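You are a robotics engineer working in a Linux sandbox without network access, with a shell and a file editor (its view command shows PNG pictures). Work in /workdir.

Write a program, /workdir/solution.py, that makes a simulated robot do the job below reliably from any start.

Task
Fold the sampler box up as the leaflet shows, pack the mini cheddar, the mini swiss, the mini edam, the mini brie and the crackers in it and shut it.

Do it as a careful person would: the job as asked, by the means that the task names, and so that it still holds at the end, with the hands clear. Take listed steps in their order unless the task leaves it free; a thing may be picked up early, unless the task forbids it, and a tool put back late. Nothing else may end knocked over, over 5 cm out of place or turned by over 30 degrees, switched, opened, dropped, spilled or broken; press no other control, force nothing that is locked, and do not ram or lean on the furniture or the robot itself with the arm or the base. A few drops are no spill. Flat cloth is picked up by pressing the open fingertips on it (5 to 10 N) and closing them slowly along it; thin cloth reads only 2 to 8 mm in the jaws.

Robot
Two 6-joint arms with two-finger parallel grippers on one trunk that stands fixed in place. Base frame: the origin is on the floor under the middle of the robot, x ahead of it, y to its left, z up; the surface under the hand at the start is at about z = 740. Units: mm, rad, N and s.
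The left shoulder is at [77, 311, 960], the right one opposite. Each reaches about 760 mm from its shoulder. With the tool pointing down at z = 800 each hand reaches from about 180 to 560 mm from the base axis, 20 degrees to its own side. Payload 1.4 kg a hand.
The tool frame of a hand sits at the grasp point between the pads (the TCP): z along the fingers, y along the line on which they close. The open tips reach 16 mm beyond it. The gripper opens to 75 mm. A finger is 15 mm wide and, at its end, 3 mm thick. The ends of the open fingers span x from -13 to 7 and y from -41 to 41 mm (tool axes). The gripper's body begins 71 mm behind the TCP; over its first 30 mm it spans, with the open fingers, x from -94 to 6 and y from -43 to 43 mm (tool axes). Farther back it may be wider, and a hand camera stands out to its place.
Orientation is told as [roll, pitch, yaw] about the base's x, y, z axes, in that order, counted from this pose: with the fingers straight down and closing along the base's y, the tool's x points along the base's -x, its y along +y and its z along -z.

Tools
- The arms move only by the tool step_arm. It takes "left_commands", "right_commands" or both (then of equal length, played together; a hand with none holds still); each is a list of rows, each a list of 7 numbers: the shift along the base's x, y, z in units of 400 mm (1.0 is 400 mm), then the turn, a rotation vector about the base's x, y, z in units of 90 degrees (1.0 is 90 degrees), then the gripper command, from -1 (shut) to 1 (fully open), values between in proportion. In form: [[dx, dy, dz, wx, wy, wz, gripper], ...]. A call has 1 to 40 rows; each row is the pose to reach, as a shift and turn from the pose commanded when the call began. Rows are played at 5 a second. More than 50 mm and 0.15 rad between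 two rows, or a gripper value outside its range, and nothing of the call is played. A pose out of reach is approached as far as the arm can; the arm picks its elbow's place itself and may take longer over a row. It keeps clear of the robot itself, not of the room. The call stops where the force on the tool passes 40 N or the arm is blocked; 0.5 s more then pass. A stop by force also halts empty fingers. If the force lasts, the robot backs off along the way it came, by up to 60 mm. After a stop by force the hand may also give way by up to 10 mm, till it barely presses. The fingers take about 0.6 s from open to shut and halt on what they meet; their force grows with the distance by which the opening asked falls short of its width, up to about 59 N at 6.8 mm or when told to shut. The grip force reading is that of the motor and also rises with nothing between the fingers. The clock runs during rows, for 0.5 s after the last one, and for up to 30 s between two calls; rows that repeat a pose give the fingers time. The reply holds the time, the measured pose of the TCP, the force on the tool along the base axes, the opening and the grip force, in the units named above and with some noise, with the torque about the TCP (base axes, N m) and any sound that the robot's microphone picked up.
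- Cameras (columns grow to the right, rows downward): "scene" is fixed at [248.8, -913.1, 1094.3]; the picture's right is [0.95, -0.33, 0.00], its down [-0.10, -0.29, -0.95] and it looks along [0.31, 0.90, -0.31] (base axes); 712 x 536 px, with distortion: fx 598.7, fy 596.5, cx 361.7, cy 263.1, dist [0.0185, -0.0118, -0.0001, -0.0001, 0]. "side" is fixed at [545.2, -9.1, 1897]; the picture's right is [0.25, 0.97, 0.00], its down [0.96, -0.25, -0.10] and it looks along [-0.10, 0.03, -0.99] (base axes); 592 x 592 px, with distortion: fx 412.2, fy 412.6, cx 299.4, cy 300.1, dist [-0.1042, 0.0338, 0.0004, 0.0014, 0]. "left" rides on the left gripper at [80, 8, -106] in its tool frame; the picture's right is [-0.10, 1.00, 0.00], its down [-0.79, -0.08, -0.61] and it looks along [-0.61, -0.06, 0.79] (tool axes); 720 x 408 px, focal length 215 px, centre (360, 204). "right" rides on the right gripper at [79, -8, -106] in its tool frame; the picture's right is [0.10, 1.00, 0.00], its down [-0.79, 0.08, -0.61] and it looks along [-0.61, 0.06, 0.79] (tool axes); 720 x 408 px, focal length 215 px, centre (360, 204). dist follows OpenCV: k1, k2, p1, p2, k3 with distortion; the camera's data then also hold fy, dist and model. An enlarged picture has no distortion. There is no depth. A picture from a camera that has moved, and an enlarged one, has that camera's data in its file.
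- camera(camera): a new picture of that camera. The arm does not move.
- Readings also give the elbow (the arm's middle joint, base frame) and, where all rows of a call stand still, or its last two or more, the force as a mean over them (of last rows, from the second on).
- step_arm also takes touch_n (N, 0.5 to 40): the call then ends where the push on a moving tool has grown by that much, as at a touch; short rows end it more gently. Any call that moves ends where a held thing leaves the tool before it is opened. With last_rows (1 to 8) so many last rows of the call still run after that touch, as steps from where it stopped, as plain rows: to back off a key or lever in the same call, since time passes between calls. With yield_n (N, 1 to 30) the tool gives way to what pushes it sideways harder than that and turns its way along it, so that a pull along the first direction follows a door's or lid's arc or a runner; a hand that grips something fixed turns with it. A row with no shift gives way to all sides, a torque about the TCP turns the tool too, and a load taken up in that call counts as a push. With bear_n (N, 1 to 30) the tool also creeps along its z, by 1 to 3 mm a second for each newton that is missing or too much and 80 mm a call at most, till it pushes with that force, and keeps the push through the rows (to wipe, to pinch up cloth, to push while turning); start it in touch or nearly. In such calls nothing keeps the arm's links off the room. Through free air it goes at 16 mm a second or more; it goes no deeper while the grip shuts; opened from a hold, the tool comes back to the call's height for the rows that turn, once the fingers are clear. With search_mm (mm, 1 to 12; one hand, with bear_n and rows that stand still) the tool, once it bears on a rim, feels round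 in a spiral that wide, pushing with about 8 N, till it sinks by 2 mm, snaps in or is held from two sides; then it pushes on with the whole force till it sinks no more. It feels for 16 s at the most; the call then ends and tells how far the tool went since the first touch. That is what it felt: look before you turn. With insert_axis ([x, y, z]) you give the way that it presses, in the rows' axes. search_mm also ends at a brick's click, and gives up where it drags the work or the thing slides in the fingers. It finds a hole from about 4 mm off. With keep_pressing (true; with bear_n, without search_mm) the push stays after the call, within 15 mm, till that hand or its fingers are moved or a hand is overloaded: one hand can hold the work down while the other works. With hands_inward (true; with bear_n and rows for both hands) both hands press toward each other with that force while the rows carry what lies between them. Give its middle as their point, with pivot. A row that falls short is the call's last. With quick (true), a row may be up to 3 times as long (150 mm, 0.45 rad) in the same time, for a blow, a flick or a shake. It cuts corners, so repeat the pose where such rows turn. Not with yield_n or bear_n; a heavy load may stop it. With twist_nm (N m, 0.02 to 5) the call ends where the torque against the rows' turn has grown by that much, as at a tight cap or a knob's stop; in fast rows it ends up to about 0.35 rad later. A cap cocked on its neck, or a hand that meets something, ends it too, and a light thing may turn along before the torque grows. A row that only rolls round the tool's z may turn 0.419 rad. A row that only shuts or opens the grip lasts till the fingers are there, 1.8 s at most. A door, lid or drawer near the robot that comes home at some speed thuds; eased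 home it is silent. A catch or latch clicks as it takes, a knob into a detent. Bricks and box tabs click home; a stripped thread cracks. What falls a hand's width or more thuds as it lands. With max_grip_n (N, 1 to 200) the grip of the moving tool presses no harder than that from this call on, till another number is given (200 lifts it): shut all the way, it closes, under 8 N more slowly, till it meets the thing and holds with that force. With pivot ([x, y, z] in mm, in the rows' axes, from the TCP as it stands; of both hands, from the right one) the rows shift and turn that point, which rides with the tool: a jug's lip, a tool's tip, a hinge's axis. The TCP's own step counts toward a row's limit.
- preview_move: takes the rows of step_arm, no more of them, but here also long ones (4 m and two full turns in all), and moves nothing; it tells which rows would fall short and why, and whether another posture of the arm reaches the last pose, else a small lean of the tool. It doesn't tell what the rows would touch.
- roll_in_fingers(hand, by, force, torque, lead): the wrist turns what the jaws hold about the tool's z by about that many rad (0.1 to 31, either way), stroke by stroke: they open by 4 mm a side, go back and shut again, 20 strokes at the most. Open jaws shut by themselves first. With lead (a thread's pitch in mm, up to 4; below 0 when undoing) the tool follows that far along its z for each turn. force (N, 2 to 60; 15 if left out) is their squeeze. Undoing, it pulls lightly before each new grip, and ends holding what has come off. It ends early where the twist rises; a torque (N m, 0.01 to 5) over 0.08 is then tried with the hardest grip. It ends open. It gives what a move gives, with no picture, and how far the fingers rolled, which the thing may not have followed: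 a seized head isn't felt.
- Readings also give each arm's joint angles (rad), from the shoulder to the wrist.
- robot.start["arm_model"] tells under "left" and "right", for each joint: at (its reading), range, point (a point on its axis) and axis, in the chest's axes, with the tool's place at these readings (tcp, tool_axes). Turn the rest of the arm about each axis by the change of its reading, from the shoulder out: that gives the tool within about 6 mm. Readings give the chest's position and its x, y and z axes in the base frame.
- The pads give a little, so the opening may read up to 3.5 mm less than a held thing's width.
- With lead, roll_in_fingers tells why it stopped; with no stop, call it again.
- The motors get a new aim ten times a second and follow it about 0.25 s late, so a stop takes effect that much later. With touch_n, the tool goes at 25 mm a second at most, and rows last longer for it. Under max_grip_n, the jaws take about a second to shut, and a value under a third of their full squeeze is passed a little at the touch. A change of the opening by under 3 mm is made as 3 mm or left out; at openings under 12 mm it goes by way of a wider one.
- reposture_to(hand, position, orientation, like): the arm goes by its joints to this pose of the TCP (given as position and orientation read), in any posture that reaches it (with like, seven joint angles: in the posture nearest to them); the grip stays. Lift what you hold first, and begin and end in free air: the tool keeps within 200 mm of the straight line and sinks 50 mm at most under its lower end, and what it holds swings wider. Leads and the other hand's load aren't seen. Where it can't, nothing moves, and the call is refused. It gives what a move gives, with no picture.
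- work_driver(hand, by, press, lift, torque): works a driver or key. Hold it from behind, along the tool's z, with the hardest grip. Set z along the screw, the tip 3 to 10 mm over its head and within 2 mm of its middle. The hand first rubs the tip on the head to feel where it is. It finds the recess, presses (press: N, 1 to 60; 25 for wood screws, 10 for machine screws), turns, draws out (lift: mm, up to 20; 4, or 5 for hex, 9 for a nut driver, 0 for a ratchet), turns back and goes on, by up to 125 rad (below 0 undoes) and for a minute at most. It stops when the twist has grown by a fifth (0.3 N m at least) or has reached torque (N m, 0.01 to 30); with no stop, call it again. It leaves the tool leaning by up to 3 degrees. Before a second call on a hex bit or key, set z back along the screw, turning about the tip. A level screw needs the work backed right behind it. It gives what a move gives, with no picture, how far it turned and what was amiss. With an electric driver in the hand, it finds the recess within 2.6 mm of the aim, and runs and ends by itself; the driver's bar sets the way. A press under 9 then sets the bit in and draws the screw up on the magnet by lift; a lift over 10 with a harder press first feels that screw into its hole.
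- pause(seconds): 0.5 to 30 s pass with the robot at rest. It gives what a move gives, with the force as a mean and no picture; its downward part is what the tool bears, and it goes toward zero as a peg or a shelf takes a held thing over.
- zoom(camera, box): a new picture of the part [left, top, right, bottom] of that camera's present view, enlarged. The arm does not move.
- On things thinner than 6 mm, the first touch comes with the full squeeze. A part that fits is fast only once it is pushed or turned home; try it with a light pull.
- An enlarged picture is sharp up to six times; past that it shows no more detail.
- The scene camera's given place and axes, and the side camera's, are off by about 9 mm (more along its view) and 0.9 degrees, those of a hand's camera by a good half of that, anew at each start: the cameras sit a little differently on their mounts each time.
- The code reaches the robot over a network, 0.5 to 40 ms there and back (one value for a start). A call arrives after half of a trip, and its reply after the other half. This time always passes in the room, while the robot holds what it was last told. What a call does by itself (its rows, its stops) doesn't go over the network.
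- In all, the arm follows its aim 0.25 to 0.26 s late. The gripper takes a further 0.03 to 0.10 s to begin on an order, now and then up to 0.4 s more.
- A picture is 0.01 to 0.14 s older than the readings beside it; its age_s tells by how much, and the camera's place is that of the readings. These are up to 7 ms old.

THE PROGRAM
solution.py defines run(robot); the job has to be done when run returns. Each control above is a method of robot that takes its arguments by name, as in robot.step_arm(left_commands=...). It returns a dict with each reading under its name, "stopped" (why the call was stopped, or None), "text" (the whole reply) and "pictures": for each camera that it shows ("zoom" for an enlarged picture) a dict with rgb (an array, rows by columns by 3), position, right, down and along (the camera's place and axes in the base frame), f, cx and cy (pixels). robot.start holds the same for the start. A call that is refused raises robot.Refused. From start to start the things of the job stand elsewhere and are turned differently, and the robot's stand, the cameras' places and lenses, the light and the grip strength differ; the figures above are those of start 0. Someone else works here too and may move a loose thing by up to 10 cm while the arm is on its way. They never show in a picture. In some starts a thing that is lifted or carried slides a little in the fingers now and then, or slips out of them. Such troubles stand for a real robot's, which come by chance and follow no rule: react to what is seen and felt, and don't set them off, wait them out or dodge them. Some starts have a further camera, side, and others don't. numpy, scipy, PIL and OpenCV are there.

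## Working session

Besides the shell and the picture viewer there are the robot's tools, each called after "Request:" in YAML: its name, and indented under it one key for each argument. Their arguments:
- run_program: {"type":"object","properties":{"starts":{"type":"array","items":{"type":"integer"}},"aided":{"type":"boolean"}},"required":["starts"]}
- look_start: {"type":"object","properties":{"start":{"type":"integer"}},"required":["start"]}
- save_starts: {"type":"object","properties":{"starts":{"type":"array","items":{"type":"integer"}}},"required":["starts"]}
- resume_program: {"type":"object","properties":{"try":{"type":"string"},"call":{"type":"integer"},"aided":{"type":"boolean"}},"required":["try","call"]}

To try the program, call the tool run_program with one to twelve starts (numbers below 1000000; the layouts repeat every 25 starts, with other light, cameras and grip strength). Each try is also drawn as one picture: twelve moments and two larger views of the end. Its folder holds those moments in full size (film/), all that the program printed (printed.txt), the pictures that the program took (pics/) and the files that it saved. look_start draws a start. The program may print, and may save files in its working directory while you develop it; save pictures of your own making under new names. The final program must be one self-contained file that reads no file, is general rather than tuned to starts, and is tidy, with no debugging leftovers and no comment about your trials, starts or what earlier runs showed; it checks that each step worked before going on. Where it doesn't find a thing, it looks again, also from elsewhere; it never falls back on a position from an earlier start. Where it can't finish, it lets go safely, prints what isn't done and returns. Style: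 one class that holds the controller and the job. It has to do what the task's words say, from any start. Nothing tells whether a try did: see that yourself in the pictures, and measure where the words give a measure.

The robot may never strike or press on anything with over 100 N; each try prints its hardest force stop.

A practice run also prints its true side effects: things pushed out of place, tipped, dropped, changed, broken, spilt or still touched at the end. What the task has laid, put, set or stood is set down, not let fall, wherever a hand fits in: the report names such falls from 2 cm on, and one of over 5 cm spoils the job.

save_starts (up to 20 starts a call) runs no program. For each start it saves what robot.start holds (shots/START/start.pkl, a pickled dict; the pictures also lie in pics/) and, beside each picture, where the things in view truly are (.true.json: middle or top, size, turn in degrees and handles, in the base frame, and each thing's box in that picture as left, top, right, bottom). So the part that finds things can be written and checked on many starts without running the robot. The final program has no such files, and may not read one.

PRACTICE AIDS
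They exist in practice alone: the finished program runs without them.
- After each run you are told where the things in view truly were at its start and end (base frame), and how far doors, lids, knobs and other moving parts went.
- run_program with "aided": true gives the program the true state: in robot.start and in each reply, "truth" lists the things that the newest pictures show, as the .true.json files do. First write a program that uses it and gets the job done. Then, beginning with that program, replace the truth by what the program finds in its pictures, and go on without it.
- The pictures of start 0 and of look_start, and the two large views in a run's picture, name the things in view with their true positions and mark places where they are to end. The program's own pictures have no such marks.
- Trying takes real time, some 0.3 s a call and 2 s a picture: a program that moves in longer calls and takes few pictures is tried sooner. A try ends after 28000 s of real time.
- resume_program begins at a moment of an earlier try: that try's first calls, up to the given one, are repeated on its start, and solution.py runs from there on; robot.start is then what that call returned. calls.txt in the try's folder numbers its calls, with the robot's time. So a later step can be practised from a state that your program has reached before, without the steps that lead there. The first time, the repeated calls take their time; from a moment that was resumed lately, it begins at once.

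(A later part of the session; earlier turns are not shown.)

```bash
cd /workdir; cat dev/core.py
```

```text
import re
from types import SimpleNamespace

import cv2
import numpy as np
from scipy.optimize import least_squares
from scipy.spatial.transform import Rotation

HANDS = ("left", "right")
OTHER = {"left": "right", "right": "left"}
TABLE = 740.0
CARD = 3.0
UP = np.array([0.0, 0.0, 1.0])
DOWN = np.diag([-1.0, 1.0, -1.0])
JOINTS = [0, 1, 3, 4, 5, 6]
rad = np.radians

# Joint servos: gain (N m / rad), dead band of friction, its growth with load, flex and play.
GAIN = np.array([80.0, 80.0, 80.0, 10.0, 10.0, 10.0])
BAND = rad([0.38, 0.52, 0.95, 0.78, 0.72, 0.80])
BAND_PER_NM = rad([0.0, 0.10, 0.0, 0.4, 0.6, 0.0])
FLEX_PER_NM = rad([0.06, 0.05, 0.07, 0.6, 0.5, 0.5])
PLAY = rad([0.18, 0.07, 0.03, 0.08, 0.12, 0.11])
HURRY = np.array([0, 0, 0, 0.6, 0.6, 0.6])
STAND_LEAN = rad(-0.8)


def mirrored(poly, sx, sy=1):
    points = [(sx * x, sy * y) for x, y in poly]
    return points if sx * sy > 0 else points[::-1]


def symmetric(half):
    return half + mirrored(half, -1)


def blank_panels():
    """The flat blank: name -> (parent, point on the crease, crease axis, outline).

    The origin is the middle of the floor; x runs across the blank and y toward the lid."""
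    side = [(96.5, -98.2), (149.8, -98.2), (149.8, 98.2), (96.5, 98.2)]
    ear = [(99.7, 98.2), (147.7, 98.2), (147.7, 138.6), (137.5, 158.2), (99.7, 158.2)]
    wing = [(91.8, 161.2), (100.5, 162.8), (109.5, 168.3), (118.8, 178.5), (127.5, 191.5),
            (136.8, 210), (136.8, 322.5), (91.8, 341.2)]
    inner = [(35.3, -212.6), (39, -215.7), (68, -215.7), (71.7, -212.6), (90.5, -212.6), (93.7, -161.3)]
    panels = {
        "base": (None, (0, 0), (0, 0), symmetric([(96.5, -101.6), (96.5, 101.5)])),
        "front": ("base", (0, -101.6), (-1, 0), symmetric([(98, -154.7), (98, -101.6)])),
        "top": ("front", (0, -154.7), (-1, 0), symmetric([(93.7, -161.3), (94, -154.7)])),
        "inner": ("top", (0, -161.3), (-1, 0), symmetric(inner)),
        "back": ("base", (0, 101.5), (1, 0), symmetric([(96.5, 101.5), (96.5, 154.4)])),
        "lid": ("back", (0, 154.4), (1, 0), symmetric([(92.5, 154.4), (92.5, 347.5)])),
        "flap": ("lid", (0, 347.5), (1, 0), symmetric([(87.3, 347.5), (75.2, 392)])),
    }
    for s, tag in ((1, "+"), (-1, "-")):
        panels["side" + tag] = ("base", (96.5 * s, 0), (0, -s), mirrored(side, s))
        panels["fear" + tag] = ("side" + tag, (0, -98.2), (-1, 0), mirrored(ear, s, -1))
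        panels["bear" + tag] = ("side" + tag, (0, 98.2), (1, 0), mirrored(ear, s))
        panels["wing" + tag] = ("lid", (91.8 * s, 0), (0, -s), mirrored(wing, s))
    return {name: SimpleNamespace(parent=parent, point=np.array([*point, 0.0]), axis=np.array([*axis, 0.0]),
                                  outline=np.array(outline, np.float32))
            for name, (parent, point, axis, outline) in panels.items()}


PANELS = blank_panels()
CREASES = list(PANELS)[1:]


def unit(v):
    v = np.asarray(v, float)
    return v / np.maximum(np.linalg.norm(v, axis=-1, keepdims=True), 1e-12)


def turn(v):
    return Rotation.from_rotvec(v).as_matrix()


def turn_of(R):
    return Rotation.from_matrix(R).as_rotvec()


def running_turns(R):
    """Rotation vectors of a smooth sequence of rotations, without a jump at half a turn."""
    turns = turn_of(R)
    for i in range(1, len(turns)):
        if np.linalg.norm(turns[i] - turns[i - 1]) > np.pi:
            turns[i] -= 2 * np.pi * unit(turns[i])
    return turns


def apply(R, v):
    return (R @ np.asarray(v, float)[..., None])[..., 0]


def nearest_rotation(M):
    u, _, vt = np.linalg.svd(M)
    return u @ vt


def angle_about(axis, a, b):
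    return np.arctan2(np.sum(axis * np.cross(a, b), -1),
                      np.sum(a * b, -1) - np.sum(a * axis, -1) * np.sum(b * axis, -1))


def axes_from(z, x):
    z = unit(z)
    x = unit(x - z * np.sum(x * z, -1, keepdims=True))
    return np.stack([x, np.cross(z, x), z], -1)


def arm_from(model, chest):
    points = np.array(model["point"])[JOINTS] + chest
    axes = unit(np.array(model["axis"])[JOINTS])
    tcp, tool = np.array(model["tcp"]) + chest, nearest_rotation(np.array(model["tool_axes"]).T)
    wrist = points[4] + axes[4] * ((points[5] - points[4]) @ axes[4])
    return SimpleNamespace(at=np.array(model["at"])[JOINTS], range=np.array(model["range"])[JOINTS], points=points,
                           axes=axes, tcp=tcp, tool=tool, wrist=wrist, offset=np.zeros(6), stand=(np.eye(3), np.zeros(3)))


def forward(arm, q):
    """Tool place and axes, joint points and joint axes for joint angles of shape (..., 6)."""
    q = np.asarray(q, float)
    R, t = np.broadcast_to(arm.stand[0], q.shape[:-1] + (3, 3)), np.broadcast_to(arm.stand[1], q.shape[:-1] + (3,))
    steps = turn(((q - arm.at)[..., None] * arm.axes).reshape(-1, 3)).reshape(q.shape + (3, 3))
    points, axes = [], []
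    for i in range(6):
        points.append(R @ arm.points[i] + t)
        axes.append(R @ arm.axes[i])
        R = R @ steps[..., i, :, :]
        t = points[-1] - R @ arm.points[i]
    return R @ arm.tcp + t, R @ arm.tool, np.stack(points, -2), np.stack(axes, -2)


def inverse(arm, p, R):
    """Elbow-up joint angles for poses (n, 3), (n, 3, 3), and how far (rad) each stays inside the limits."""
    p, R = (p - arm.stand[1]) @ arm.stand[0], arm.stand[0].T @ R
    normal, foot = arm.axes[1], arm.points[0]
    radial = np.cross(normal, UP)
    wrist = p + R @ (arm.tool.T @ (arm.wrist - arm.tcp))
    swing = angle_about(UP, radial, wrist - foot)
    back = turn(-swing[:, None] * UP)
    wrist, rest = apply(back, wrist - foot) + foot, back @ R @ arm.tool.T
    tilt_axis = unit(np.cross(normal, rest @ arm.axes[5])) * np.sign(np.cross(normal, arm.axes[5]) @ arm.axes[4])
    pitch = angle_about(normal, arm.axes[4], tilt_axis)
    rest = turn(-pitch[:, None] * normal) @ rest
    tilt = angle_about(arm.axes[4], arm.axes[5], rest @ arm.axes[5])
    rest = turn(-tilt[:, None] * arm.axes[4]) @ rest
    roll = angle_about(arm.axes[5], arm.tool[:, 0], rest @ arm.tool[:, 0])

    def flat(v):
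        return v @ radial - 1j * v[..., 2]

    upper, fore = flat(arm.points[2] - arm.points[1]), flat(arm.points[3] - arm.points[2])
    goal = flat(wrist - arm.points[1]) - flat(arm.wrist - arm.points[3]) * np.exp(1j * pitch)
    cosine = (abs(goal) ** 2 - abs(upper) ** 2 - abs(fore) ** 2) / (2 * abs(upper) * abs(fore))
    bend = np.arccos(np.clip(cosine, -1, 1))
    elbow = bend - np.angle(fore / upper)
    shoulder = np.angle(goal / (upper + fore * np.exp(1j * elbow)))
    change = np.stack([swing * arm.axes[0][2], shoulder, elbow, pitch - shoulder - elbow, tilt, roll], -1)
    middle = arm.range.mean(1)
    q = (arm.at + change - middle + np.pi) % (2 * np.pi) - np.pi + middle
    room = np.minimum(q - arm.range[:, 0], arm.range[:, 1] - q).min(-1)
    return q, np.minimum(room, np.where(cosine < 1, bend - 0.2, 0.8 - cosine))


def gravity_torque(arm, q):
    p, R, points, axes = forward(arm, q)
    masses = ((1, (points[..., 1, :] + points[..., 2, :]) / 2, 1.47),
              (2, (points[..., 2, :] + points[..., 3, :]) / 2, 0.98),
              (3, (points[..., 3, :] + points[..., 4, :]) / 2, 0.47),
              (4, points[..., 5, :], 0.40), (5, p + R @ np.array([-35.0, 0, -90]), 0.70))
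    lever = np.cross(UP, axes)
    return sum(-9.81e-3 * kg * np.sum(lever * (centre[..., None, :] - points), -1) * (np.arange(6) <= link)
               for link, centre, kg in masses)


def push_offsets(arm, q, pushes):
    """How far the joint commands must lead for the tool to give a force (N) and a torque about the TCP (N mm)."""
    p, _, points, axes = forward(arm, q)
    torques = np.cross(p[..., None, :] - points, pushes[..., None, :3]) + pushes[..., None, 3:]
    return np.sum(axes * torques, -1) / 1000 * (1 / GAIN + FLEX_PER_NM)


HAND_BALLS = np.array([[-45, 0, -166, 35], [-45, 0, -125, 35], [80, 0, -110, 18]]
                      + [[x, y, -80, 30] for x in (-70, -18) for y in (-20, 20)]
                      + [[-5, y, z, 22] for y in (-20, 20) for z in (0, -40)], float)


def arm_balls(arm, q):
    """Balls (..., n, 3) with radii that cover the arm and half the room that it keeps from the other one."""
    p, R, points, axes = forward(arm, q)
    normal, wrist = axes[..., 1, :], points[..., 4, :]
    shoulder, elbow, fore = (points[..., i, :] - normal * np.sum((points[..., i, :] - wrist) * normal, -1, keepdims=True)
                             for i in (1, 2, 3))
    crook = elbow + 30 * np.cross(unit(fore - elbow), normal)
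    links = ([(shoulder + u * (elbow - shoulder), 56) for u in (0.5, 0.7, 0.85)] + [(elbow, 68), (fore, 54), (wrist, 48)]
             + [(crook + u * (fore - crook), 45) for u in np.arange(0.15, 0.95, 0.15)] + [((fore + wrist) / 2, 48)])
    hand = p[..., None, :] + HAND_BALLS[:, :3] @ np.swapaxes(R, -1, -2)
    return np.concatenate([np.stack([c for c, _ in links], -2), hand], -2), np.r_[[r for _, r in links], HAND_BALLS[:, 3]]


def apart(a, b):
    """Free room between two sets of balls."""
    return (np.linalg.norm(a[0][..., :, None, :] - b[0][..., None, :, :], axis=-1) - a[1][:, None] - b[1]).min((-1, -2))


def chest_room(balls):
    centres, radii = balls
    beyond = np.maximum([-200, -430, 800] - centres, centres - [174, 430, 895])
    return (np.linalg.norm(np.maximum(beyond, 0), axis=-1) + np.minimum(beyond.max(-1), 0) - radii)[..., 3:].min(-1)


def camera_of(picture):
    return nearest_rotation(np.array([picture[k] for k in ("right", "down", "along")]).T), np.array(picture["position"])


def project(picture, pose, points):
    d = (points - pose[1]) @ pose[0]
    x, y = d[..., 0] / np.maximum(d[..., 2], 1.0), d[..., 1] / np.maximum(d[..., 2], 1.0)
    if "dist" in picture:
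        k1, k2, p1, p2, k3 = picture["dist"]
        r = np.minimum(x * x + y * y, 1.5)
        gain = 1 + r * (k1 + r * (k2 + r * k3))
        x, y = x * gain + 2 * p1 * x * y + p2 * (r + 2 * x * x), y * gain + p1 * (r + 2 * y * y) + 2 * p2 * x * y
    return np.stack([picture["cx"] + picture["f"] * x, picture["cy"] + picture.get("fy", picture["f"]) * y], -1)


def in_view(picture, pose, points, border=3):
    uv = project(picture, pose, points)
    height, width = picture["rgb"].shape[:2]
    return (((points - pose[1]) @ pose[0][:, 2] > 30) & (uv > border).all(-1)
            & (uv[..., 0] < width - border) & (uv[..., 1] < height - border))


def sample(image, uv):
    uv = uv.astype(np.float32) - np.float32(0.5)
    return cv2.remap(image, uv[..., 0], uv[..., 1], cv2.INTER_LINEAR, borderMode=cv2.BORDER_REPLICATE)


def colour_masks(picture):
    """Pixels that have the colour of card, and pixels that have the colour of the table."""
    smooth = cv2.GaussianBlur(picture["rgb"].astype(np.float32), (0, 0), 1.0)
    red, green, blue = np.moveaxis(smooth, 2, 0)
    total = red + green + blue + 10
    card = ((red - green) / total > 0.03) & ((green - blue) / total > 0.015) & (total > 110) & (blue / total > 0.17)
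    return card.astype(np.float32), ((green - red) / total > 0.05).astype(np.float32) * (green > blue)


def box_frame(place):
    return turn(UP * place[2]), np.array([place[0], place[1], TABLE])


def flat_outline(step=5.0):
    points, directions = [], []
    for panel in PANELS.values():
        for a, b in zip(panel.outline, np.roll(panel.outline, -1, 0)):
            along, count = unit(b - a), int(np.linalg.norm(b - a) // step)
            for i in range(count):
                p = a + (b - a) * (i + 0.5) / count
                outside = (float(p[0] + 6 * along[1]), float(p[1] - 6 * along[0]))
                if all(cv2.pointPolygonTest(q.outline, outside, False) < 0 for q in PANELS.values()):
                    points.append([*p, CARD])
                    directions.append([*along, 0])
    return np.array(points), np.array(directions)


FLAT_POINTS, FLAT_DIRECTIONS = flat_outline()


def locate_blank(views, near=None, cell=5.0):
    """Coarse place (x, y, yaw) of the flat blank from (picture, pose) pairs, with the share that matches."""
    xs, ys = np.arange(-150, 1100, cell), np.arange(-800, 800, cell)
    ground = np.stack(np.broadcast_arrays(xs[:, None], ys[None], TABLE + CARD), -1)
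    votes = np.zeros(ground.shape[:2], np.float32)
    for picture, pose in views:
        card, table = colour_masks(picture)
        votes += sample(card - table, project(picture, pose, ground)) * in_view(picture, pose, ground)
    votes = np.clip(votes, -1, 1)
    half, best = int(430 / cell), (-np.inf, None)
    padded = cv2.copyMakeBorder(votes, half, half, half, half, cv2.BORDER_CONSTANT, value=0)
    for yaw in rad(np.arange(0, 360, 2.0)) if near is None else near[2] + rad(np.arange(-12, 13, 2.0)):
        shape = np.zeros((2 * half + 1,) * 2, np.uint8)
        for panel in PANELS.values():
            corners = (panel.outline @ turn(UP * yaw)[:2, :2].T / cell + half)[:, ::-1]
            cv2.fillPoly(shape, [np.round(corners * 16).astype(np.int32)], 1, shift=4)
        kernel = 2.0 * shape - cv2.dilate(shape, np.ones((13, 13), np.uint8))
        score = cv2.matchTemplate(padded, kernel.astype(np.float32), cv2.TM_CCORR) / np.abs(kernel).sum()
        i, j = np.unravel_index(score.argmax(), score.shape)
        best = max(best, (score[i, j], (xs[i], ys[j], yaw)), key=lambda b: b[0])
    return np.array(best[1]), best[0]


def fit_camera_to_blank(picture, pose, place, reach=45):
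    """Camera pose from the flat blank's outline, with its information matrix; None if too little of it shows."""
    frame, origin = box_frame(place)
    points, directions = origin + FLAT_POINTS @ frame.T, FLAT_DIRECTIONS @ frame.T
    red = picture["rgb"][..., 0].astype(np.float32)
    card, table = colour_masks(picture)
    card = cv2.GaussianBlur(card, (0, 0), 1.0)
    R, t = pose
    for span in [s for s in (45, 35, 25, 16, 10, 6, 3, 2, 2) if s <= reach]:
        uv = project(picture, (R, t), points)
        normal = unit(project(picture, (R, t), points + directions / 2) - uv)[:, ::-1] * [-1, 1]
        step = 0.5 if span > 4 else 0.25
        offsets, k = np.arange(-span - 2, span + 2.01, step), int(0.75 / step)
        lines = uv[:, None] + normal[:, None] * offsets[:, None]
        profile = sample(card * 120 if span > 4 else red, lines)
        drop = np.pad(profile[:, :-2 * k] - profile[:, 2 * k:], ((0, 0), (k, k)))
        score = drop * sample(table, lines + 6 * normal[:, None]) * (sample(card, lines - 3 * normal[:, None]) > 0.5)
        found, strength = peaks(score * np.exp(-0.5 * (offsets / span) ** 2), drop, offsets)
        good = (strength > 8) & in_view(picture, (R, t), points)
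        if good.sum() < 40:
            return None
        targets, sigma = (uv + normal * found[:, None])[good], max(0.3, span / 5)

        def misfit(x):
            seen = project(picture, (turn(x[3:]) @ R, t + x[:3]), points[good])
            return np.sum((seen - targets) * normal[good], 1)

        for _ in range(4):
            r, J = linearise(misfit, [0.1] * 3 + [1e-4] * 3)
            weight = 1 / (sigma ** 2 + r ** 2)
            information = J.T @ (J * weight[:, None])
            x = -np.linalg.solve(information + np.diag([1 / 25] * 3 + [1e3] * 3), J.T @ (weight * r))
            R, t = turn(x[3:]) @ R, t + x[:3]
    return SimpleNamespace(R=R, t=t, information=information, count=good.sum()) if np.median(abs(r)) < 0.5 else None


def peaks(score, value, offsets):
    """For each row, the offset with the best score, refined on value, and that score."""
    rows, j = np.arange(len(score)), np.clip(score.argmax(1), 1, len(offsets) - 2)
    before, here, after = value[rows, j - 1], value[rows, j], value[rows, j + 1]
    shift = 0.5 * (before - after) / np.minimum(before - 2 * here + after, -1e-6)
    return offsets[j] + (offsets[1] - offsets[0]) * np.clip(shift, -1, 1), score[rows, j]


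def linearise(function, steps):
    value = function(np.zeros(len(steps)))
    return value, np.array([(function(e * h) - value) / h for e, h in zip(np.eye(len(steps)), steps)]).T


class Setback(Exception):
    """A step did not go as planned."""


class Rig:
    carrying = False

    def __init__(self, robot):
        self.robot = robot
        self.reply = robot.start
        chest = np.array(robot.start["chest position"])
        self.nominal, self.arms = ({h: arm_from(robot.start["arm_model"][h], chest) for h in HANDS} for _ in range(2))
        self.command = {h: self.read_joints(h) for h in HANDS}
        self.opening = {h: robot.start[h + "_finger_gap"] for h in HANDS}
        self.pushes, self.trim, self.leads = ({h: np.zeros(6) for h in HANDS} for _ in range(3))
        self.bands = dict.fromkeys(HANDS, BAND)
        self.mounts, self.fixed = {}, {}
        for name, picture in robot.start["pictures"].items():
            R, t = camera_of(picture)
            if name in HANDS:
                p, tool = self.read_pose(name)
                self.mounts[name] = (tool.T @ R, tool.T @ (t - p))
            else:
                self.fixed[name] = (R, t)
        self.place = None
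        self.angles = dict.fromkeys(CREASES, 0.0)

    # ---- readings

    def read_pose(self, h):
        return (np.array(self.reply[h + "_position"]),
                Rotation.from_euler("xyz", self.reply[h + "_orientation"]).as_matrix() @ DOWN)

    def read_joints(self, h):
        """The read joint angles, refined by the read tool pose."""
        (p, R), q = self.read_pose(h), np.array(self.reply[h + "_joint angles"])[JOINTS]
        here, axes_here, points, axes = forward(self.nominal[h], q)
        J = np.vstack([np.cross(axes, here - points).T, 130 * axes.T])
        return q + np.linalg.solve(J.T @ J + 150 ** 2 * np.eye(6), J.T @ np.r_[p - here, 130 * turn_of(R @ axes_here.T)])

    def give(self, h, q, lag):
        """What flex and play add to the read joint angles when the command leads them by lag."""
        load = GAIN * (lag - np.clip(lag, -1.5 * BAND, 1.5 * BAND))
        return FLEX_PER_NM * (gravity_torque(self.arms[h], q) - load) - PLAY * np.tanh(2 * lag / BAND)

    def joints(self, h):
        q = self.read_joints(h)
        return q + self.arms[h].offset + self.give(h, q, self.command[h] - q)

    def pose(self, h):
        return forward(self.arms[h], self.joints(h))[:2]

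    def gap(self, h):
        return self.reply[h + "_finger_gap"]

    def force(self, h):
        return np.array(self.reply.get(h + "_mean force", self.reply[h + "_contact_force"]))

    # ---- motion

    def call(self, name, **arguments):
        reply = getattr(self.robot, name)(**arguments)
        if "left_position" in reply:
            self.reply = reply
        return reply

    def commands_for(self, h, path, pushes=None):
        """Joint commands that lead the true joints along path against friction, pushing with pushes (N)."""
        arm = self.arms[h]
        torque = gravity_torque(arm, path)
        bands = self.bands[h] + BAND_PER_NM * np.abs(torque)
        extra = np.zeros_like(path) if pushes is None else push_offsets(arm, path, pushes)
        here = self.joints(h)
        lead, commands = self.leads[h], []
        for q, weight, band, push in zip(path, torque, bands, extra):
            moving = np.abs(q - here) > rad(0.08)
            lead = np.where(moving, np.sign(q - here), 0.7 * lead)
            here = np.where(moving, q, here)
            commands.append(q - arm.offset - FLEX_PER_NM * weight + lead * (band + PLAY) + push + self.trim[h])
        self.leads[h], commands = lead, np.array(commands)
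        commands[:-1] += HURRY * np.diff(path, axis=0)
        return np.clip(commands, arm.range[:, 0] + 0.01, arm.range[:, 1] - 0.01)

    def learn(self, h, before, most=7.0, unloaded=False):
        """Take from the last move what the joints need beyond their friction, up to a force of most (N)."""
        arm, q = self.arms[h], self.read_joints(h)
        band = self.bands[h] + BAND_PER_NM * np.abs(gravity_torque(arm, q))
        stretch = 1 + GAIN * FLEX_PER_NM
        drive = self.command[h] - q - (push_offsets(arm, q, self.pushes[h]) + self.trim[h]) / stretch
        way = np.sign(self.leads[h]) * ((q - before) * self.leads[h] > rad(0.15))
        surplus = np.where(way != 0, drive - way * band, drive - np.clip(drive, -band, band))
        if unloaded:
            self.bands[h] = np.clip(self.bands[h] + 0.15 * way * surplus, 0.5 * BAND, 2 * BAND)
        p, _, points, axes = forward(arm, q)
        limit = most * np.linalg.norm(np.cross(axes, p - points), axis=1) / 1000 / GAIN + rad(0.5)
        self.trim[h] = np.clip(self.trim[h] + 0.75 * stretch * surplus, -limit, limit)

    def play(self, plans, hold=0, **options):
        """Play {hand: (joint commands, openings)} in step; rows that are too long are split."""
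        count = max(len(q) for q, _ in plans.values())
        todo = {h: np.c_[q, np.broadcast_to(gaps, len(q))][np.minimum(np.arange(count + hold), len(q) - 1)]
                for h, (q, gaps) in plans.items()}
        for _ in range(30):
            todo, arguments = self.split_rows(todo), {}
            for h, rows in todo.items():
                (p0, R0), (p, R) = (forward(self.nominal[h], q)[:2] for q in (self.command[h], rows[:40, :6]))
                arguments[h + "_commands"] = np.c_[(p - p0) / 400, running_turns(R @ R0.T) / (np.pi / 2),
                                                   np.clip(rows[:40, 6] / 37.5 - 1, -1, 1)].tolist()
            stopped, played = self.call("step_arm", **arguments, **options)["stopped"], len(p)
            if stopped:
                played = min(int(re.search(r"row (\d+)|$", stopped).group(1) or played), played) - 1
            for h, rows in todo.items():
                self.command[h], self.opening[h] = rows[max(played - 1, 0), :6], rows[max(played - 1, 0), 6]
                todo[h] = rows[played:]
            if stopped:
                wanted, self.command = self.command, {h: self.read_joints(h) for h in HANDS}
                if self.carrying or "left the tool" not in stopped:
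                    self.pushes, self.trim = ({h: np.zeros(6) for h in HANDS} for _ in range(2))
                    raise Setback(stopped)
                for h in set(HANDS) - set(todo):
                    self.play({h: (wanted[h][None], self.opening[h])}, 1)
            if not any(map(len, todo.values())):
                return
        raise Setback("the arm keeps stopping")

    def split_rows(self, todo):
        table = {h: np.vstack([np.r_[self.command[h], self.opening[h]], rows]) for h, rows in todo.items()}
        parts = 1
        for h, rows in table.items():
            p, R = forward(self.arms[h], rows[:, :6])[:2]
            turns = np.linalg.norm(turn_of(R[1:] @ R[:-1].transpose(0, 2, 1)), axis=1)
            parts = np.maximum(parts, np.ceil(np.maximum(np.linalg.norm(np.diff(p, axis=0), axis=1) / 45, turns / 0.14)))
        times = np.concatenate([i + np.arange(1, n + 1) / n for i, n in enumerate(parts)])
        return {h: np.array([np.interp(times, np.arange(len(rows)), c) for c in rows.T]).T for h, rows in table.items()}

    def joint_line(self, h, start, goal, step=32.0):
        p, R = forward(self.arms[h], np.linspace(start, goal, 9))[:2]
        span = max(np.linalg.norm(np.diff(p, axis=0), axis=1).max() / step,
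                   np.linalg.norm(turn_of(R[1:] @ R[:-1].transpose(0, 2, 1)), axis=1).max() / 0.125)
        return np.linspace(start, goal, int(8 * span) + 2)[1:]

    def swing(self, goals, gaps=None, hold=1):
        """Move hands straight in joint space to true joint angles."""
        gaps = {**self.opening, **(gaps or {})}
        self.play({h: (self.commands_for(h, self.joint_line(h, self.joints(h), q)), gaps[h]) for h, q in goals.items()}, hold)

    def solve(self, h, p, R):
        q, room = inverse(self.arms[h], np.array([p], float), np.array([R]))
        return q[0] if room[0] > 0 else None

    # ---- pictures

    def camera_pose(self, name):
        if name not in HANDS:
            return self.fixed[name]
        (p, tool), (R, t) = self.pose(name), self.mounts[name]
        return tool @ R, p + tool @ t

    def look(self, name):
        return self.call("camera", camera=name)["pictures"][name], self.camera_pose(name)

    def look_close(self, name, points, margin=12):
        """An enlarged picture that frames the points."""
        whole, pose = self.robot.start["pictures"][name], self.camera_pose(name)
        size = np.array(whole["rgb"].shape[1::-1], float)
        uv = project(whole, pose, np.asarray(points))
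        low, high = np.clip(uv.min(0) - margin, 0, size), np.clip(uv.max(0) + margin, 0, size)
        half = size * np.clip(((high - low) / size).max(), 1 / 6, 1) / 2
        centre = np.clip((low + high) / 2, half, size - half)
        box = [int(v) for v in np.r_[centre - half, centre + half]]
        return self.call("zoom", camera=name, box=box)["pictures"]["zoom"], pose

    # ---- calibration

    def park(self, h):
        foot = self.arms[h].points[0]
        outward = unit([1.0, 0.8 * np.sign(foot[1]), 0.0])
        return self.solve(h, np.r_[(foot + 270 * outward)[:2], TABLE + 250], axes_from(-UP, -outward))

    def survey_postures(self, h, count=6):
        """Varied postures from which the hand's camera sees much of the blank."""
        rng, n = np.random.default_rng(0), 3000
        frame, origin = box_frame(self.place)
        outline = origin + FLAT_POINTS[::6] @ frame.T
        side = np.sign(self.arms[h].points[0][1])
        p = np.c_[rng.uniform(260, 500, n), side * rng.uniform(-40, 260, n), TABLE + rng.uniform(70, 170, n)]
        R = turn(np.c_[rng.uniform(-0.5, 0.5, (n, 2)), np.zeros(n)]) @ turn(rng.uniform(-3, 3, (n, 1)) * UP) @ DOWN
        q, room = inverse(self.arms[h], p, R)
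        mount, eye = self.mounts[h]
        local = (outline - (p + R @ eye)[:, None]) @ (R @ mount)
        x, y = local[..., 0] / local[..., 2], local[..., 1] / local[..., 2]
        seen = ((local[..., 2] > 0) & (abs(x) < 1.55) & (y > -0.85) & (y < np.where(abs(x) < 0.8, -0.05, 0.85))).mean(1)
        options = q[(room > 0.15) & ((p + R @ eye)[:, 2] > TABLE + 130) & (seen > 0.45)]
        chosen = [options.mean(0)]
        for _ in range(count):
            apart = np.linalg.norm((options[:, None] - np.array(chosen)) * [1.5, 1, 1, 1.3, 1.5, 0.6], axis=2).min(1)
            chosen.append(options[apart.argmax()])
        return sorted(chosen[1:], key=lambda q: q[5])

    def survey(self):
        """Find the blank, and from it the joints' offsets and the cameras' true places."""
        self.swing({h: self.park(h) for h in HANDS}, dict.fromkeys(HANDS, 75.0))
        self.place, match = locate_blank([self.look(name) for name in self.fixed])
        sightings = []
        for h in HANDS:
            for q in self.survey_postures(h):
                self.swing({h: q}, hold=2)
                fit = self.sight_blank(*self.look(h))
                if fit:
                    read = self.read_joints(h)
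                    sightings.append((h, read + self.give(h, read, self.command[h] - read), fit))
            self.swing({h: self.park(h)})
        rms = self.calibrate_arms(sightings)
        frame, origin = box_frame(self.place)
        for name in self.fixed:
            fit = self.sight_blank(*self.look_close(name, origin + FLAT_POINTS @ frame.T, margin=30))
            if fit:
                self.fixed[name] = (fit.R, fit.t)
        return match, len(sightings), rms

    def sight_blank(self, picture, pose):
        """Where the camera must be for the flat blank to lie at its supposed place."""
        seen, _ = locate_blank([(picture, pose)], near=self.place)
        fit = fit_camera_to_blank(picture, pose, seen, reach=25)
        if fit:
            (frame, origin), (seen_frame, seen_origin) = box_frame(self.place), box_frame(seen)
            spin = frame @ seen_frame.T
            both = np.kron(np.eye(2), spin)
            fit.R, fit.t = spin @ fit.R, spin @ (fit.t - seen_origin) + origin
            fit.information = both @ fit.information @ both.T
        return fit

    def calibrate_arms(self, sightings):
        frame, origin = box_frame(self.place)
        scatter = np.diag([0.4 ** 2] * 3 + [rad(0.15) ** 2] * 3)
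        roots = [np.linalg.cholesky(np.linalg.inv(scatter + 4 * np.linalg.inv(fit.information))).T
                 for _, _, fit in sightings]
        spread = np.r_[40, 40, rad(4), np.tile(np.r_[rad([0.7, 1.3, 1.0, 2, 1.5, 2.5]), 3, 3, 3, rad([0.35] * 3),
                                                     7, 3, 3, rad([0.2, 0.4])], 2)]

        def unpack(x, h):
            own, foot = x[3 + 17 * HANDS.index(h):][:17], self.arms[h].points[0]
            lean = turn([own[15], own[16] + STAND_LEAN, 0.0])
            self.arms[h].offset, self.arms[h].stand = own[:6], (lean, foot + own[12:15] - lean @ foot)
            return turn(own[9:12]) @ self.mounts[h][0], self.mounts[h][1] + own[6:9]

        def misfit(scaled):
            x, out = scaled * spread, [scaled]
            spin, mounts = turn(UP * x[2]), {h: unpack(x, h) for h in HANDS}
            for (h, q, fit), root in zip(sightings, roots):
                p, tool = forward(self.arms[h], q + self.arms[h].offset)[:2]
                seen = spin @ (fit.t - origin) + origin + np.r_[x[:2], 0]
                out.append(root @ np.r_[p + tool @ mounts[h][1] - seen, turn_of(tool @ mounts[h][0] @ (spin @ fit.R).T)])
            return np.concatenate(out)

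        result = least_squares(misfit, np.zeros(len(spread)), loss="soft_l1", f_scale=2.0)
        x = result.x * spread
        self.place = self.place + x[:3]
        self.mounts = {h: unpack(x, h) for h in HANDS}
        return np.sqrt(np.mean(result.fun[len(spread):] ** 2))
```

```bash
cd /workdir; cat dev/plan.py dev/exp.py
```

```text
from itertools import product
from core import *

TIP = 15.0


def panel_frames(place, angles):
    """Axes and origin of each panel's mid-plane for crease angles in degrees."""
    frame, origin = box_frame(place)
    frames = {"base": (frame, origin + UP * CARD / 2)}
    for name in CREASES:
        panel = PANELS[name]
        (R, t), step = frames[panel.parent], turn(panel.axis * rad(angles[name]))
        frames[name] = (R @ step, t + R @ (panel.point - step @ panel.point))
    return frames


def finger_balls():
    balls = []
    for z in (14, 8, 1, -8, -19, -32, -52):
        r, heel = 1.5 + 0.15 * (15 - z), np.interp(z, [-44, -35, -20, 0, 16], [-95, -62, -40, -20, -7])
        balls += [(x, r, z, r) for x in np.linspace(heel + r, 7 - r, int((7 - heel) / max(2 * r, 8)) + 1)]
    return np.array(balls)


FINGER_BALLS = finger_balls()
BODY_BALLS = np.array([[x, y, -78, 22] for x in (-75, -45, -15) for y in (-22, 22)]
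                      + [[-45, 0, z, 32] for z in (-110, -145, -180)]
                      + [[15, 0, -122, 12], [45, 0, -122, 12], [87, 0, -117, 22]], float)
IS_TIP = np.r_[FINGER_BALLS[:, 2] > 0, FINGER_BALLS[:, 2] > 0, np.zeros(len(BODY_BALLS), bool)]


def hand_balls(p, R, gap):
    """Centres (..., n, 3) and radii of balls that fill the hand."""
    side = np.r_[np.ones(len(FINGER_BALLS)), -np.ones(len(FINGER_BALLS)), np.zeros(len(BODY_BALLS))]
    balls = np.vstack([FINGER_BALLS, FINGER_BALLS * [1, -1, 1, 1], BODY_BALLS])
    local = balls[:, :3] + (np.asarray(gap, float)[..., None] * side / 2)[..., None] * [0, 1, 0]
    return p[..., None, :] + local @ np.swapaxes(R, -1, -2), balls[:, 3]


def block_room(block, centres, radii):
    """Free room between each ball and a block (axes, middle, half sizes)."""
    R, middle, half = block
    beyond = np.abs((centres - middle) @ R) - half
    return np.linalg.norm(np.maximum(beyond, 0), axis=-1) + np.minimum(beyond.max(-1), 0) - radii


def panel_block(name, frame):
    low, high = PANELS[name].outline.min(0), PANELS[name].outline.max(0)
    return frame[0], frame[1] + frame[0] @ np.r_[(low + high) / 2, 0], np.r_[(high - low) / 2, CARD / 2]


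def key(point, axes, gap, push=(0, 0, 0), step=6.0, touch=(0, 0), angles=None, couple=0.0, opening=None):
    """A pose on a stroke: the spot touch (tool x, finger -1, 0 or 1) of the fingertips is at point and pushes."""
    offset = np.array([touch[0], touch[1] * gap / 2, TIP])
    lever = axes @ offset
    return SimpleNamespace(p=point - lever, R=axes, gap=gap, push=np.r_[push, np.cross(lever, push) + couple], step=step,
                           offset=offset, angles=angles or {}, opening=gap if opening is None else opening)


def hand_axes(closing, lean=0.0, pitch=0.0, flip=1, skew=0.0):
    """Tool axes with the finger flip on the side closing, the hand leaning to that side and pitched to its camera."""
    closing = turn(UP * rad(skew)) @ unit(closing * [1, 1, 0])
    upright = np.stack([np.cross(flip * closing, -UP), flip * closing, -UP], -1)
    return turn(np.cross(UP, closing) * rad(lean)) @ upright @ turn([0, -rad(pitch), 0])


def low_corner(pitch):
    return float(np.interp(pitch, [-4, 4], [-5, 5.5]))


class Planner(Rig):
    blocks = ()
    table_edge = 255.0

    def frames(self, **angles):
        return panel_frames(self.place, {**self.angles, **angles})

    def spot(self, name, x, y, z=0.0, **angles):
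        R, t = self.frames(**angles)[name]
        return t + R @ [x, y, z]

    def rate(self, h, strokes, touched=(), blocks=(), pressed=()):
        """Joint angles and the least margin (about 1 is enough) of strokes with equally many keys."""
        shape = (len(strokes), len(strokes[0]))
        p, R, gap, push = (np.array([[getattr(k, n) for k in keys] for keys in strokes]) for n in ("p", "R", "gap", "push"))
        q, room = inverse(self.arms[h], p.reshape(-1, 3), R.reshape(-1, 3, 3))
        q = q.reshape(*shape, 6)
        sent, limits = q + push_offsets(self.arms[h], q, push), self.arms[h].range
        room = np.minimum(room.reshape(shape), np.minimum(sent - limits[:, 0], limits[:, 1] - sent).min(-1) + 0.05)
        margin = np.where(np.abs(np.diff(q, axis=1)).max((1, 2), initial=0) < 1, room.min(1) / 0.12, -1)
        live = np.flatnonzero(margin > 0)
        if len(live):
            margin[live] = np.minimum(margin[live], chest_room(arm_balls(self.arms[h], sent[live])).min(1) / 22)
            centres, radii = hand_balls(p[live], R[live], gap[live])
            room = (centres[..., 2] - radii - TABLE)[..., ~IS_TIP].min((1, 2))
            for block in [*self.blocks, *blocks]:
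                room = np.minimum(room, block_room(block, centres, radii).min((1, 2)))
            for i, k in enumerate(strokes[0]):
                for name, frame in self.frames(**k.angles).items():
                    if name not in pressed:
                        rooms = block_room(panel_block(name, frame), centres[:, i], radii)
                        room = np.minimum(room, rooms[:, ~IS_TIP].min(1) + 7 if name in touched else rooms.min(1))
            margin[live] = np.minimum(margin[live], room / 4)
        return q, sent, margin

    def options(self, h, family, choices, touched=(), keep=40, blocks=(), pressed=()):
        """The best strokes of a family over all combinations of choices ({name: {value: cost}})."""
        picks = [dict(zip(choices, values)) for values in product(*choices.values())]
        if not picks:
            return []
        strokes = [family(**pick) for pick in picks]
        costs = np.array([sum(choices[n][v] for n, v in pick.items()) for pick in picks])
        q, sent, margin = self.rate(h, strokes, touched, blocks, pressed)
        score = merit(margin) - costs
        return [SimpleNamespace(hand=h, keys=strokes[i], q=q[i], sent=sent[i], margin=margin[i], cost=costs[i], pick=picks[i])
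                for i in np.argsort(-score)[:keep] if margin[i] > 0]

    def swept(self, keys):
        """Blocks that fill the room which the panels pass through during a stroke."""
        last, blocks = self.frames(), []
        for k in keys:
            for name, frame in self.frames(**k.angles).items():
                if np.abs(frame[0] - last[name][0]).max() > 0.15:
                    R, middle, half = panel_block(name, frame)
                    blocks.append((R, middle, half + 4))
                    last[name] = frame
        return blocks

    def best_pair(self, movers, holders, cost=None):
        """The stroke and the other hand's hold that go best together, with their merit."""
        best = (-np.inf, None, None)
        if not movers or not holders:
            return best
        held = [arm_balls(self.arms[holders[0].hand], np.array([getattr(o, n)[-1] for o in holders])) for n in ("q", "sent")]
        for mover in movers:
            margin = np.minimum(mover.margin, [o.margin for o in holders])
            costs = mover.cost + np.array([o.cost + (cost(mover, o) if cost else 0) for o in holders])
            live = np.flatnonzero(merit(margin) - costs > best[0])
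            if len(live):
                some = np.linspace(0, len(mover.q) - 1, 5).astype(int)
                for q, (centres, radii), spare in zip((mover.q, mover.sent), held, (0, 25)):
                    room = apart(arm_balls(self.arms[mover.hand], q[some]), (centres[live, None], radii)).min(1)
                    margin[live] = np.minimum(margin[live], (room - spare) / 22)
                score = (merit(margin) - costs)[live]
                best = max(best, (score.max(), mover, holders[live[score.argmax()]]), key=lambda b: b[0])
        return best

    def path_for(self, h, keys):
        """Joint angles, pushes and openings that lead from the present pose through the keys."""
        (p, R), gap, push = self.pose(h), self.opening[h], self.pushes[h]
        rows = []
        for k in keys:
            start, goal, spin = p + R @ k.offset, k.p + k.R @ k.offset, turn_of(k.R @ R.T)
            count = max(1, np.linalg.norm(goal - start) / k.step, np.linalg.norm(spin) / 0.1, np.linalg.norm((k.push - push)[:3]) / 7)
            for u in np.arange(1, int(count + 0.7) + 1) / int(count + 0.7):
                axes = turn(spin * u) @ R
                rows.append((start + (goal - start) * u - axes @ k.offset, axes, gap + (k.opening - gap) * u, push + (k.push - push) * u))
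            p, R, gap, push = k.p, k.R, k.opening, k.push
        p, R, gaps, pushes = map(np.array, zip(*rows))
        return inverse(self.arms[h], p, R)[0], pushes, gaps

    def miss(self, h, k):
        p, R = self.pose(h)
        return p + R @ k.offset - k.p - k.R @ k.offset

    def follow(self, strokes, hold=0, every=0, unloaded=False, most=7.0, patience=0, **options):
        """Lead hands through their keys; with every, correct the lead after each so many rows and wait for a late hand."""
        paths = {h: self.path_for(h, keys) for h, keys in strokes.items()}
        count = max(len(path[0]) for path in paths.values())
        for rows in np.array_split(np.arange(count), -(-count // every) if every else 1):
            for _ in range(1 + patience):
                plans, aims, before = {}, {}, {h: self.read_joints(h) for h in paths}
                for h, path in paths.items():
                    q, pushes, gaps = (part[np.minimum(rows, len(part) - 1)] for part in path)
                    plans[h], self.pushes[h] = (self.commands_for(h, q, pushes), gaps), pushes[-1]
                    aims[h] = forward(self.arms[h], q[-1])[0]
                self.play(plans, hold * (rows[-1] == count - 1), **options)
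                for h in paths if every else ():
                    self.learn(h, before[h], most, unloaded)
                late = max(np.linalg.norm(self.pose(h)[0] - aims[h]) for h in paths)
                if late < 4.5:
                    break
                rows = rows[-1:]
            if patience and late > 18:
                raise Setback("the hand is held off its way")

    def settle(self, h, k, tolerance=1.0, tries=4, unloaded=True, most=7.0):
        """Take out what friction has left of the way to a key."""
        for _ in range(tries):
            if np.linalg.norm(self.miss(h, k)) < tolerance:
                break
            self.follow({h: [k]}, 1, 8, unloaded, most)


    def transit_room(self, h, q, gap):
        """Free room of postures (..., 6) from the table, the box, other things, the chest and the other arm."""
        arm, other = self.arms[h], OTHER[h]
        links, (p, R) = arm_balls(arm, q), forward(arm, q)[:2]
        centres, radii = hand_balls(p, R, np.full(q.shape[:-1], gap))
        centres, radii = np.concatenate([centres, links[0][..., 3:13, :]], -2), np.r_[radii, links[1][3:13] - 12]
        room = np.minimum((centres[..., 2] - radii).min(-1) - TABLE - 10, chest_room(links) + 8)
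        for posture, spare in ((self.joints(other), 0), (self.command[other] + self.arms[other].offset, 25)):
            room = np.minimum(room, apart(links, arm_balls(self.arms[other], posture)) - spare)
        for block in [*self.blocks, *(panel_block(n, f) for n, f in self.frames().items())]:
            room = np.minimum(room, block_room(block, centres, radii).min(-1))
        return room

    def travel(self, h, goal, gap=None, hold=0):
        """Swing to a posture through free air, by way of others where the straight way is too tight."""
        gap, start = self.opening[h] if gap is None else gap, self.joints(h)
        rng, u = np.random.default_rng(0), np.linspace(0, 1, 12)[:, None]
        wide, limits = max(gap, self.opening[h]), self.arms[h].range
        ends = self.transit_room(h, np.array([start, goal]), wide)
        need = np.minimum(25, np.minimum(ends[0] - 3 + 60 * np.linspace(0, 2, 24), ends[1] - 3 + 60 * np.linspace(2, 0, 24)))
        best = (-np.inf, None)
        for spread in (0, 0.15, 0.3, 0.5, 0.8):
            count = 40 if spread else 1
            mix, drift = rng.uniform(0.2, 0.8, (count, 1)), rng.normal(0, spread, (count, 6)) + spread * np.array([0, -0.8, 0.5, 0, 0, 0])
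            vias = np.clip(start + mix * (goal - start) + drift, limits[:, 0] + 0.1, limits[:, 1] - 0.1)
            ways = np.concatenate([start + u * (vias[:, None] - start), vias[:, None] + u * (goal - vias[:, None])], 1)
            score = np.minimum((self.transit_room(h, ways, wide) - need).min(1), 0) - np.linalg.norm(drift, axis=1)
            best = max(best, (score.max(), vias[score.argmax()]), key=lambda b: b[0])
            if best[0] > -2.5:
                break
        if best[0] < -6:
            print("tight way", h, round(best[0]))
        path = np.vstack([self.joint_line(h, start, best[1]), self.joint_line(h, best[1], goal)])
        self.pushes[h], self.trim[h] = np.zeros(6), np.zeros(6)
        self.play({h: (self.commands_for(h, path), gap)}, hold)
        if hold:
            self.learn(h, self.read_joints(h) - (goal - best[1]), unloaded=True)


def merit(margin):
    return 4 * np.minimum(margin, 1) + 0.5 * np.clip(margin - 1, 0, 1.5)
from pack import *
import pickle,os,time
np.set_printoptions(precision=1,suppress=True,linewidth=200)
TRUE={'front wall':'front','wall top':'top','inner wall':'inner','back wall':'back','lid':'lid','lid flap':'flap',
 'right side':'side+','left side':'side-','right front ear':'fear+','left front ear':'fear-','right back ear':'bear+','left back ear':'bear-','right lid wing':'wing+','left lid wing':'wing-'}
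class Exp(Pack):
    def __init__(s,robot,state=None):
        s.truth={}; s.calls=0
        if state:
            s.__dict__.update(pickle.load(open(state,'rb'))); s.robot=robot
            st=robot.start; robot.start=s.start0; [s.__dict__.setdefault(n,{h:np.zeros(6) for h in HANDS}) for n in ('pushes','trim','leads')]; s.__dict__.setdefault('bands',dict.fromkeys(HANDS,BAND))
            if 'left_position' in st: s.reply=st
        else:
            super().__init__(robot); s.start0=robot.start
        s.note(robot.start if not state else st)
    def note(s,r):
        for t in r.get('truth') or []: s.truth[t['name'].replace('sampler box ','')]=t
    def call(s,name,**a):
        r=super().call(name,**a); s.note(r); s.calls+=1
        for l in r['text'].split('\n'):
            if 'sound' in l.lower() or 'click' in l or 'heard' in l: print('   SOUND',s.calls,l[:120])
        if r.get('stopped'): print('   STOP',s.calls,r['stopped'][:90])
        return r
    def save(s,tag=''):
        pickle.dump({k:v for k,v in s.__dict__.items() if k!='robot'},open(f'state{s.calls}.pkl','wb')); print('SAVED',tag,s.calls,'t',s.reply['time_s'])
    def tang(s): return ' '.join(f"{TRUE[n]}={t['now']:.0f}" for n,t in s.truth.items() if 'now' in t and abs(t['now'])>.6)
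    def tbox(s):
        T=s.truth['sampler box']; return f"box {T['centre']} {T['yaw']} tilt {T['tilt']}"
    def use_truth(s):
        T=s.truth['sampler box']; s.place=np.array([*T['centre'][:2],rad(T['yaw'])])
    def P(s,*p): F,o=box_frame(s.place); return o+F@np.array(p,float)
    def D(s,*d): return box_frame(s.place)[0]@np.array(d,float)
    def inb(s,p): F,o=box_frame(s.place); return F.T@(p-o)
    def snap(s,cam,c,r):
        return s.look_close(cam,[s.P(*(np.array(c)+d)) for d in r*np.vstack([np.eye(3),-np.eye(3)])*[1,1,.6]],0)
    def say(s,*a): print(*a)
    def chosen(s,tag,*os): print(tag,*(f"{o.hand} {o.margin:.1f} "+str({k:(v if isinstance(v,tuple) else round(float(v))) for k,v in o.pick.items()}).replace("'","") for o in os if o))
    def probe(s,h,k,cam=None):
        p=k.p+k.R@k.offset; s.look_close(cam or h,[p+d for d in 45*np.vstack([np.eye(3),-np.eye(3)])],0); s.snap('side',s.inb(p),90); F=box_frame(s.place)[0]
        print('  ',{n:round(float(v)) for n,v in k.angles.items()},'miss',F.T@s.miss(h,k),'F',F.T@s.force(h),'gap %.0f'%s.gap(h),' '.join(f"{TRUE[n]}={t['now']:.0f}" for n,t in s.truth.items() if TRUE.get(n) in k.angles or (len(k.angles)==1 and n in TRUE and PANELS[TRUE[n]].parent in k.angles) or ('top' in k.angles and TRUE.get(n,'x')[:4] in ('side','fear'))),s.reply.get('sound') or '')
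    def run_keys(s,h,keys,watch=0,hold=0,**o):
        n=watch or len(keys)
        for i in range(0,len(keys),n):
            s.follow({h:keys[i:i+n]},hold=hold,**o)
            if watch: s.probe(h,keys[i:i+n][-1])
    def play(s,plans,hold=0,**o):
        args={}
        for h,(q,g) in plans.items():
            n=max(len(x[0]) for x in plans.values()); qq=q[np.minimum(np.linspace(0,n-1,min(n,24)).astype(int),len(q)-1)]
            (p0,R0),(p,R)=(forward(s.nominal[h],x)[:2] for x in (s.command[h],qq))
            args[h+'_commands']=np.c_[(p-p0)/400,running_turns(R@R0.T)/(np.pi/2),np.zeros(len(p))].tolist()
        t=s.call('preview_move',**args)['text']
        if 'short' in t: print('PREVIEW',t[:200]); s.save('short'); raise SystemExit
        try: super().play(plans,hold,**o)
        finally:
            with open('log.pkl','ab') as f: pickle.dump(dict(n=s.calls,t=s.reply['time_s'],rows={h:len(plans[h][0]) if h in plans else 0 for h in HANDS},**{h:dict(cmd=s.command[h].copy(),q=s.read_joints(h),F=s.force(h),gap=s.gap(h),push=s.pushes[h].copy(),trim=s.trim[h].copy()) for h in HANDS}),f)
def resume(robot,cls=None):
    import glob
    st=robot.start; S=os.getcwd().split('_')[-1]
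    if 'arm_model' in st and st.get('time_s',1)<.01: return (cls or Exp)(robot)
    for f in sorted(glob.glob(f'/workdir/runs/*_{S}/state*.pkl'))[::-1]:
        r=pickle.load(open(f,'rb'))['reply']
        if -.1<st['time_s']-r['time_s']<1.5 and ('left_position' not in st or np.abs(np.r_[r['left_position'],r['right_position']]-np.r_[st['left_position'],st['right_position']]).max()<1.5):
            return (cls or Exp)(robot,f)
    raise SystemExit('no state')
def _truth(s,cam='side'):
    s.snap(cam,(0,80,0),300); T=s.truth['sampler box']; true=np.array([*T['centre'][:2],rad(T['yaw'])])
    if not hasattr(s,'bias'): s.bias=s.place-true
    s.place=true+s.bias
    for n,t in s.truth.items():
        if 'now' in t and n in TRUE: s.angles[TRUE[n]]=t['now']
    s.items={n.split()[-1]:np.r_[np.array(t['centre'][:2])+s.bias[:2],rad(t['yaw'])] for n,t in s.truth.items() if n.startswith(('mini','crack')) and 'goal' not in n}
    s.blocks=[b for n,p in s.items.items() for b in item_blocks(n,p)]
Exp.sync=_truth
def offline(path):
    class R: pass
    r=R(); r.start={}
    return Exp(r,path)

def _why(c,fn,*a,n=3):
    """explain the limits of the best few candidates"""
    orig=c.options
    def options(h,family,choices,touched=(),keep=40,blocks=(),pressed=()):
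        picks=[dict(zip(choices,v)) for v in product(*choices.values())]; S=[family(**p) for p in picks]; out=[]
        for p,keys in zip(picks,S):
            P,R,G,F=(np.array([getattr(k,x) for k in keys]) for x in ('p','R','gap','push')); q,room=inverse(c.arms[h],P,R); m={f'ik{room.argmin()}':room.min()/.12}
            if room.min()>-.15:
                ch=chest_room(arm_balls(c.arms[h],q+push_offsets(c.arms[h],q,F))); m['chest']=ch.min()/22; C,r=hand_balls(P,R,G); m['table']=(C[...,2]-r-TABLE)[:,~IS_TIP].min()/4
                for i,k in enumerate(keys):
                    for nm,f in [x for x in c.frames(**k.angles).items() if x[0] not in pressed]:
                        d=block_room(panel_block(nm,f),C[i],r); m[f'{nm}@{i}']=(d[~IS_TIP].min()+7 if nm in touched else d.min())/4
            out.append((min(m.values()),p,sorted(m.items(),key=lambda x:x[1])[:3]))
        for m,p,w in sorted(out,key=lambda x:-x[0])[:n]: print('   ',h,*[f'{k}={v if isinstance(v,tuple) else round(float(v))}' for k,v in p.items()],'|',*[f'{k}:{v:.1f}' for k,v in w])
        return []
    c.options=options; fn(*a); del c.options
Exp.why=_why

def logs(path):
    out=[]
    with open(path,'rb') as f:
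        while True:
            try: out.append(pickle.load(f))
            except EOFError: return out
```

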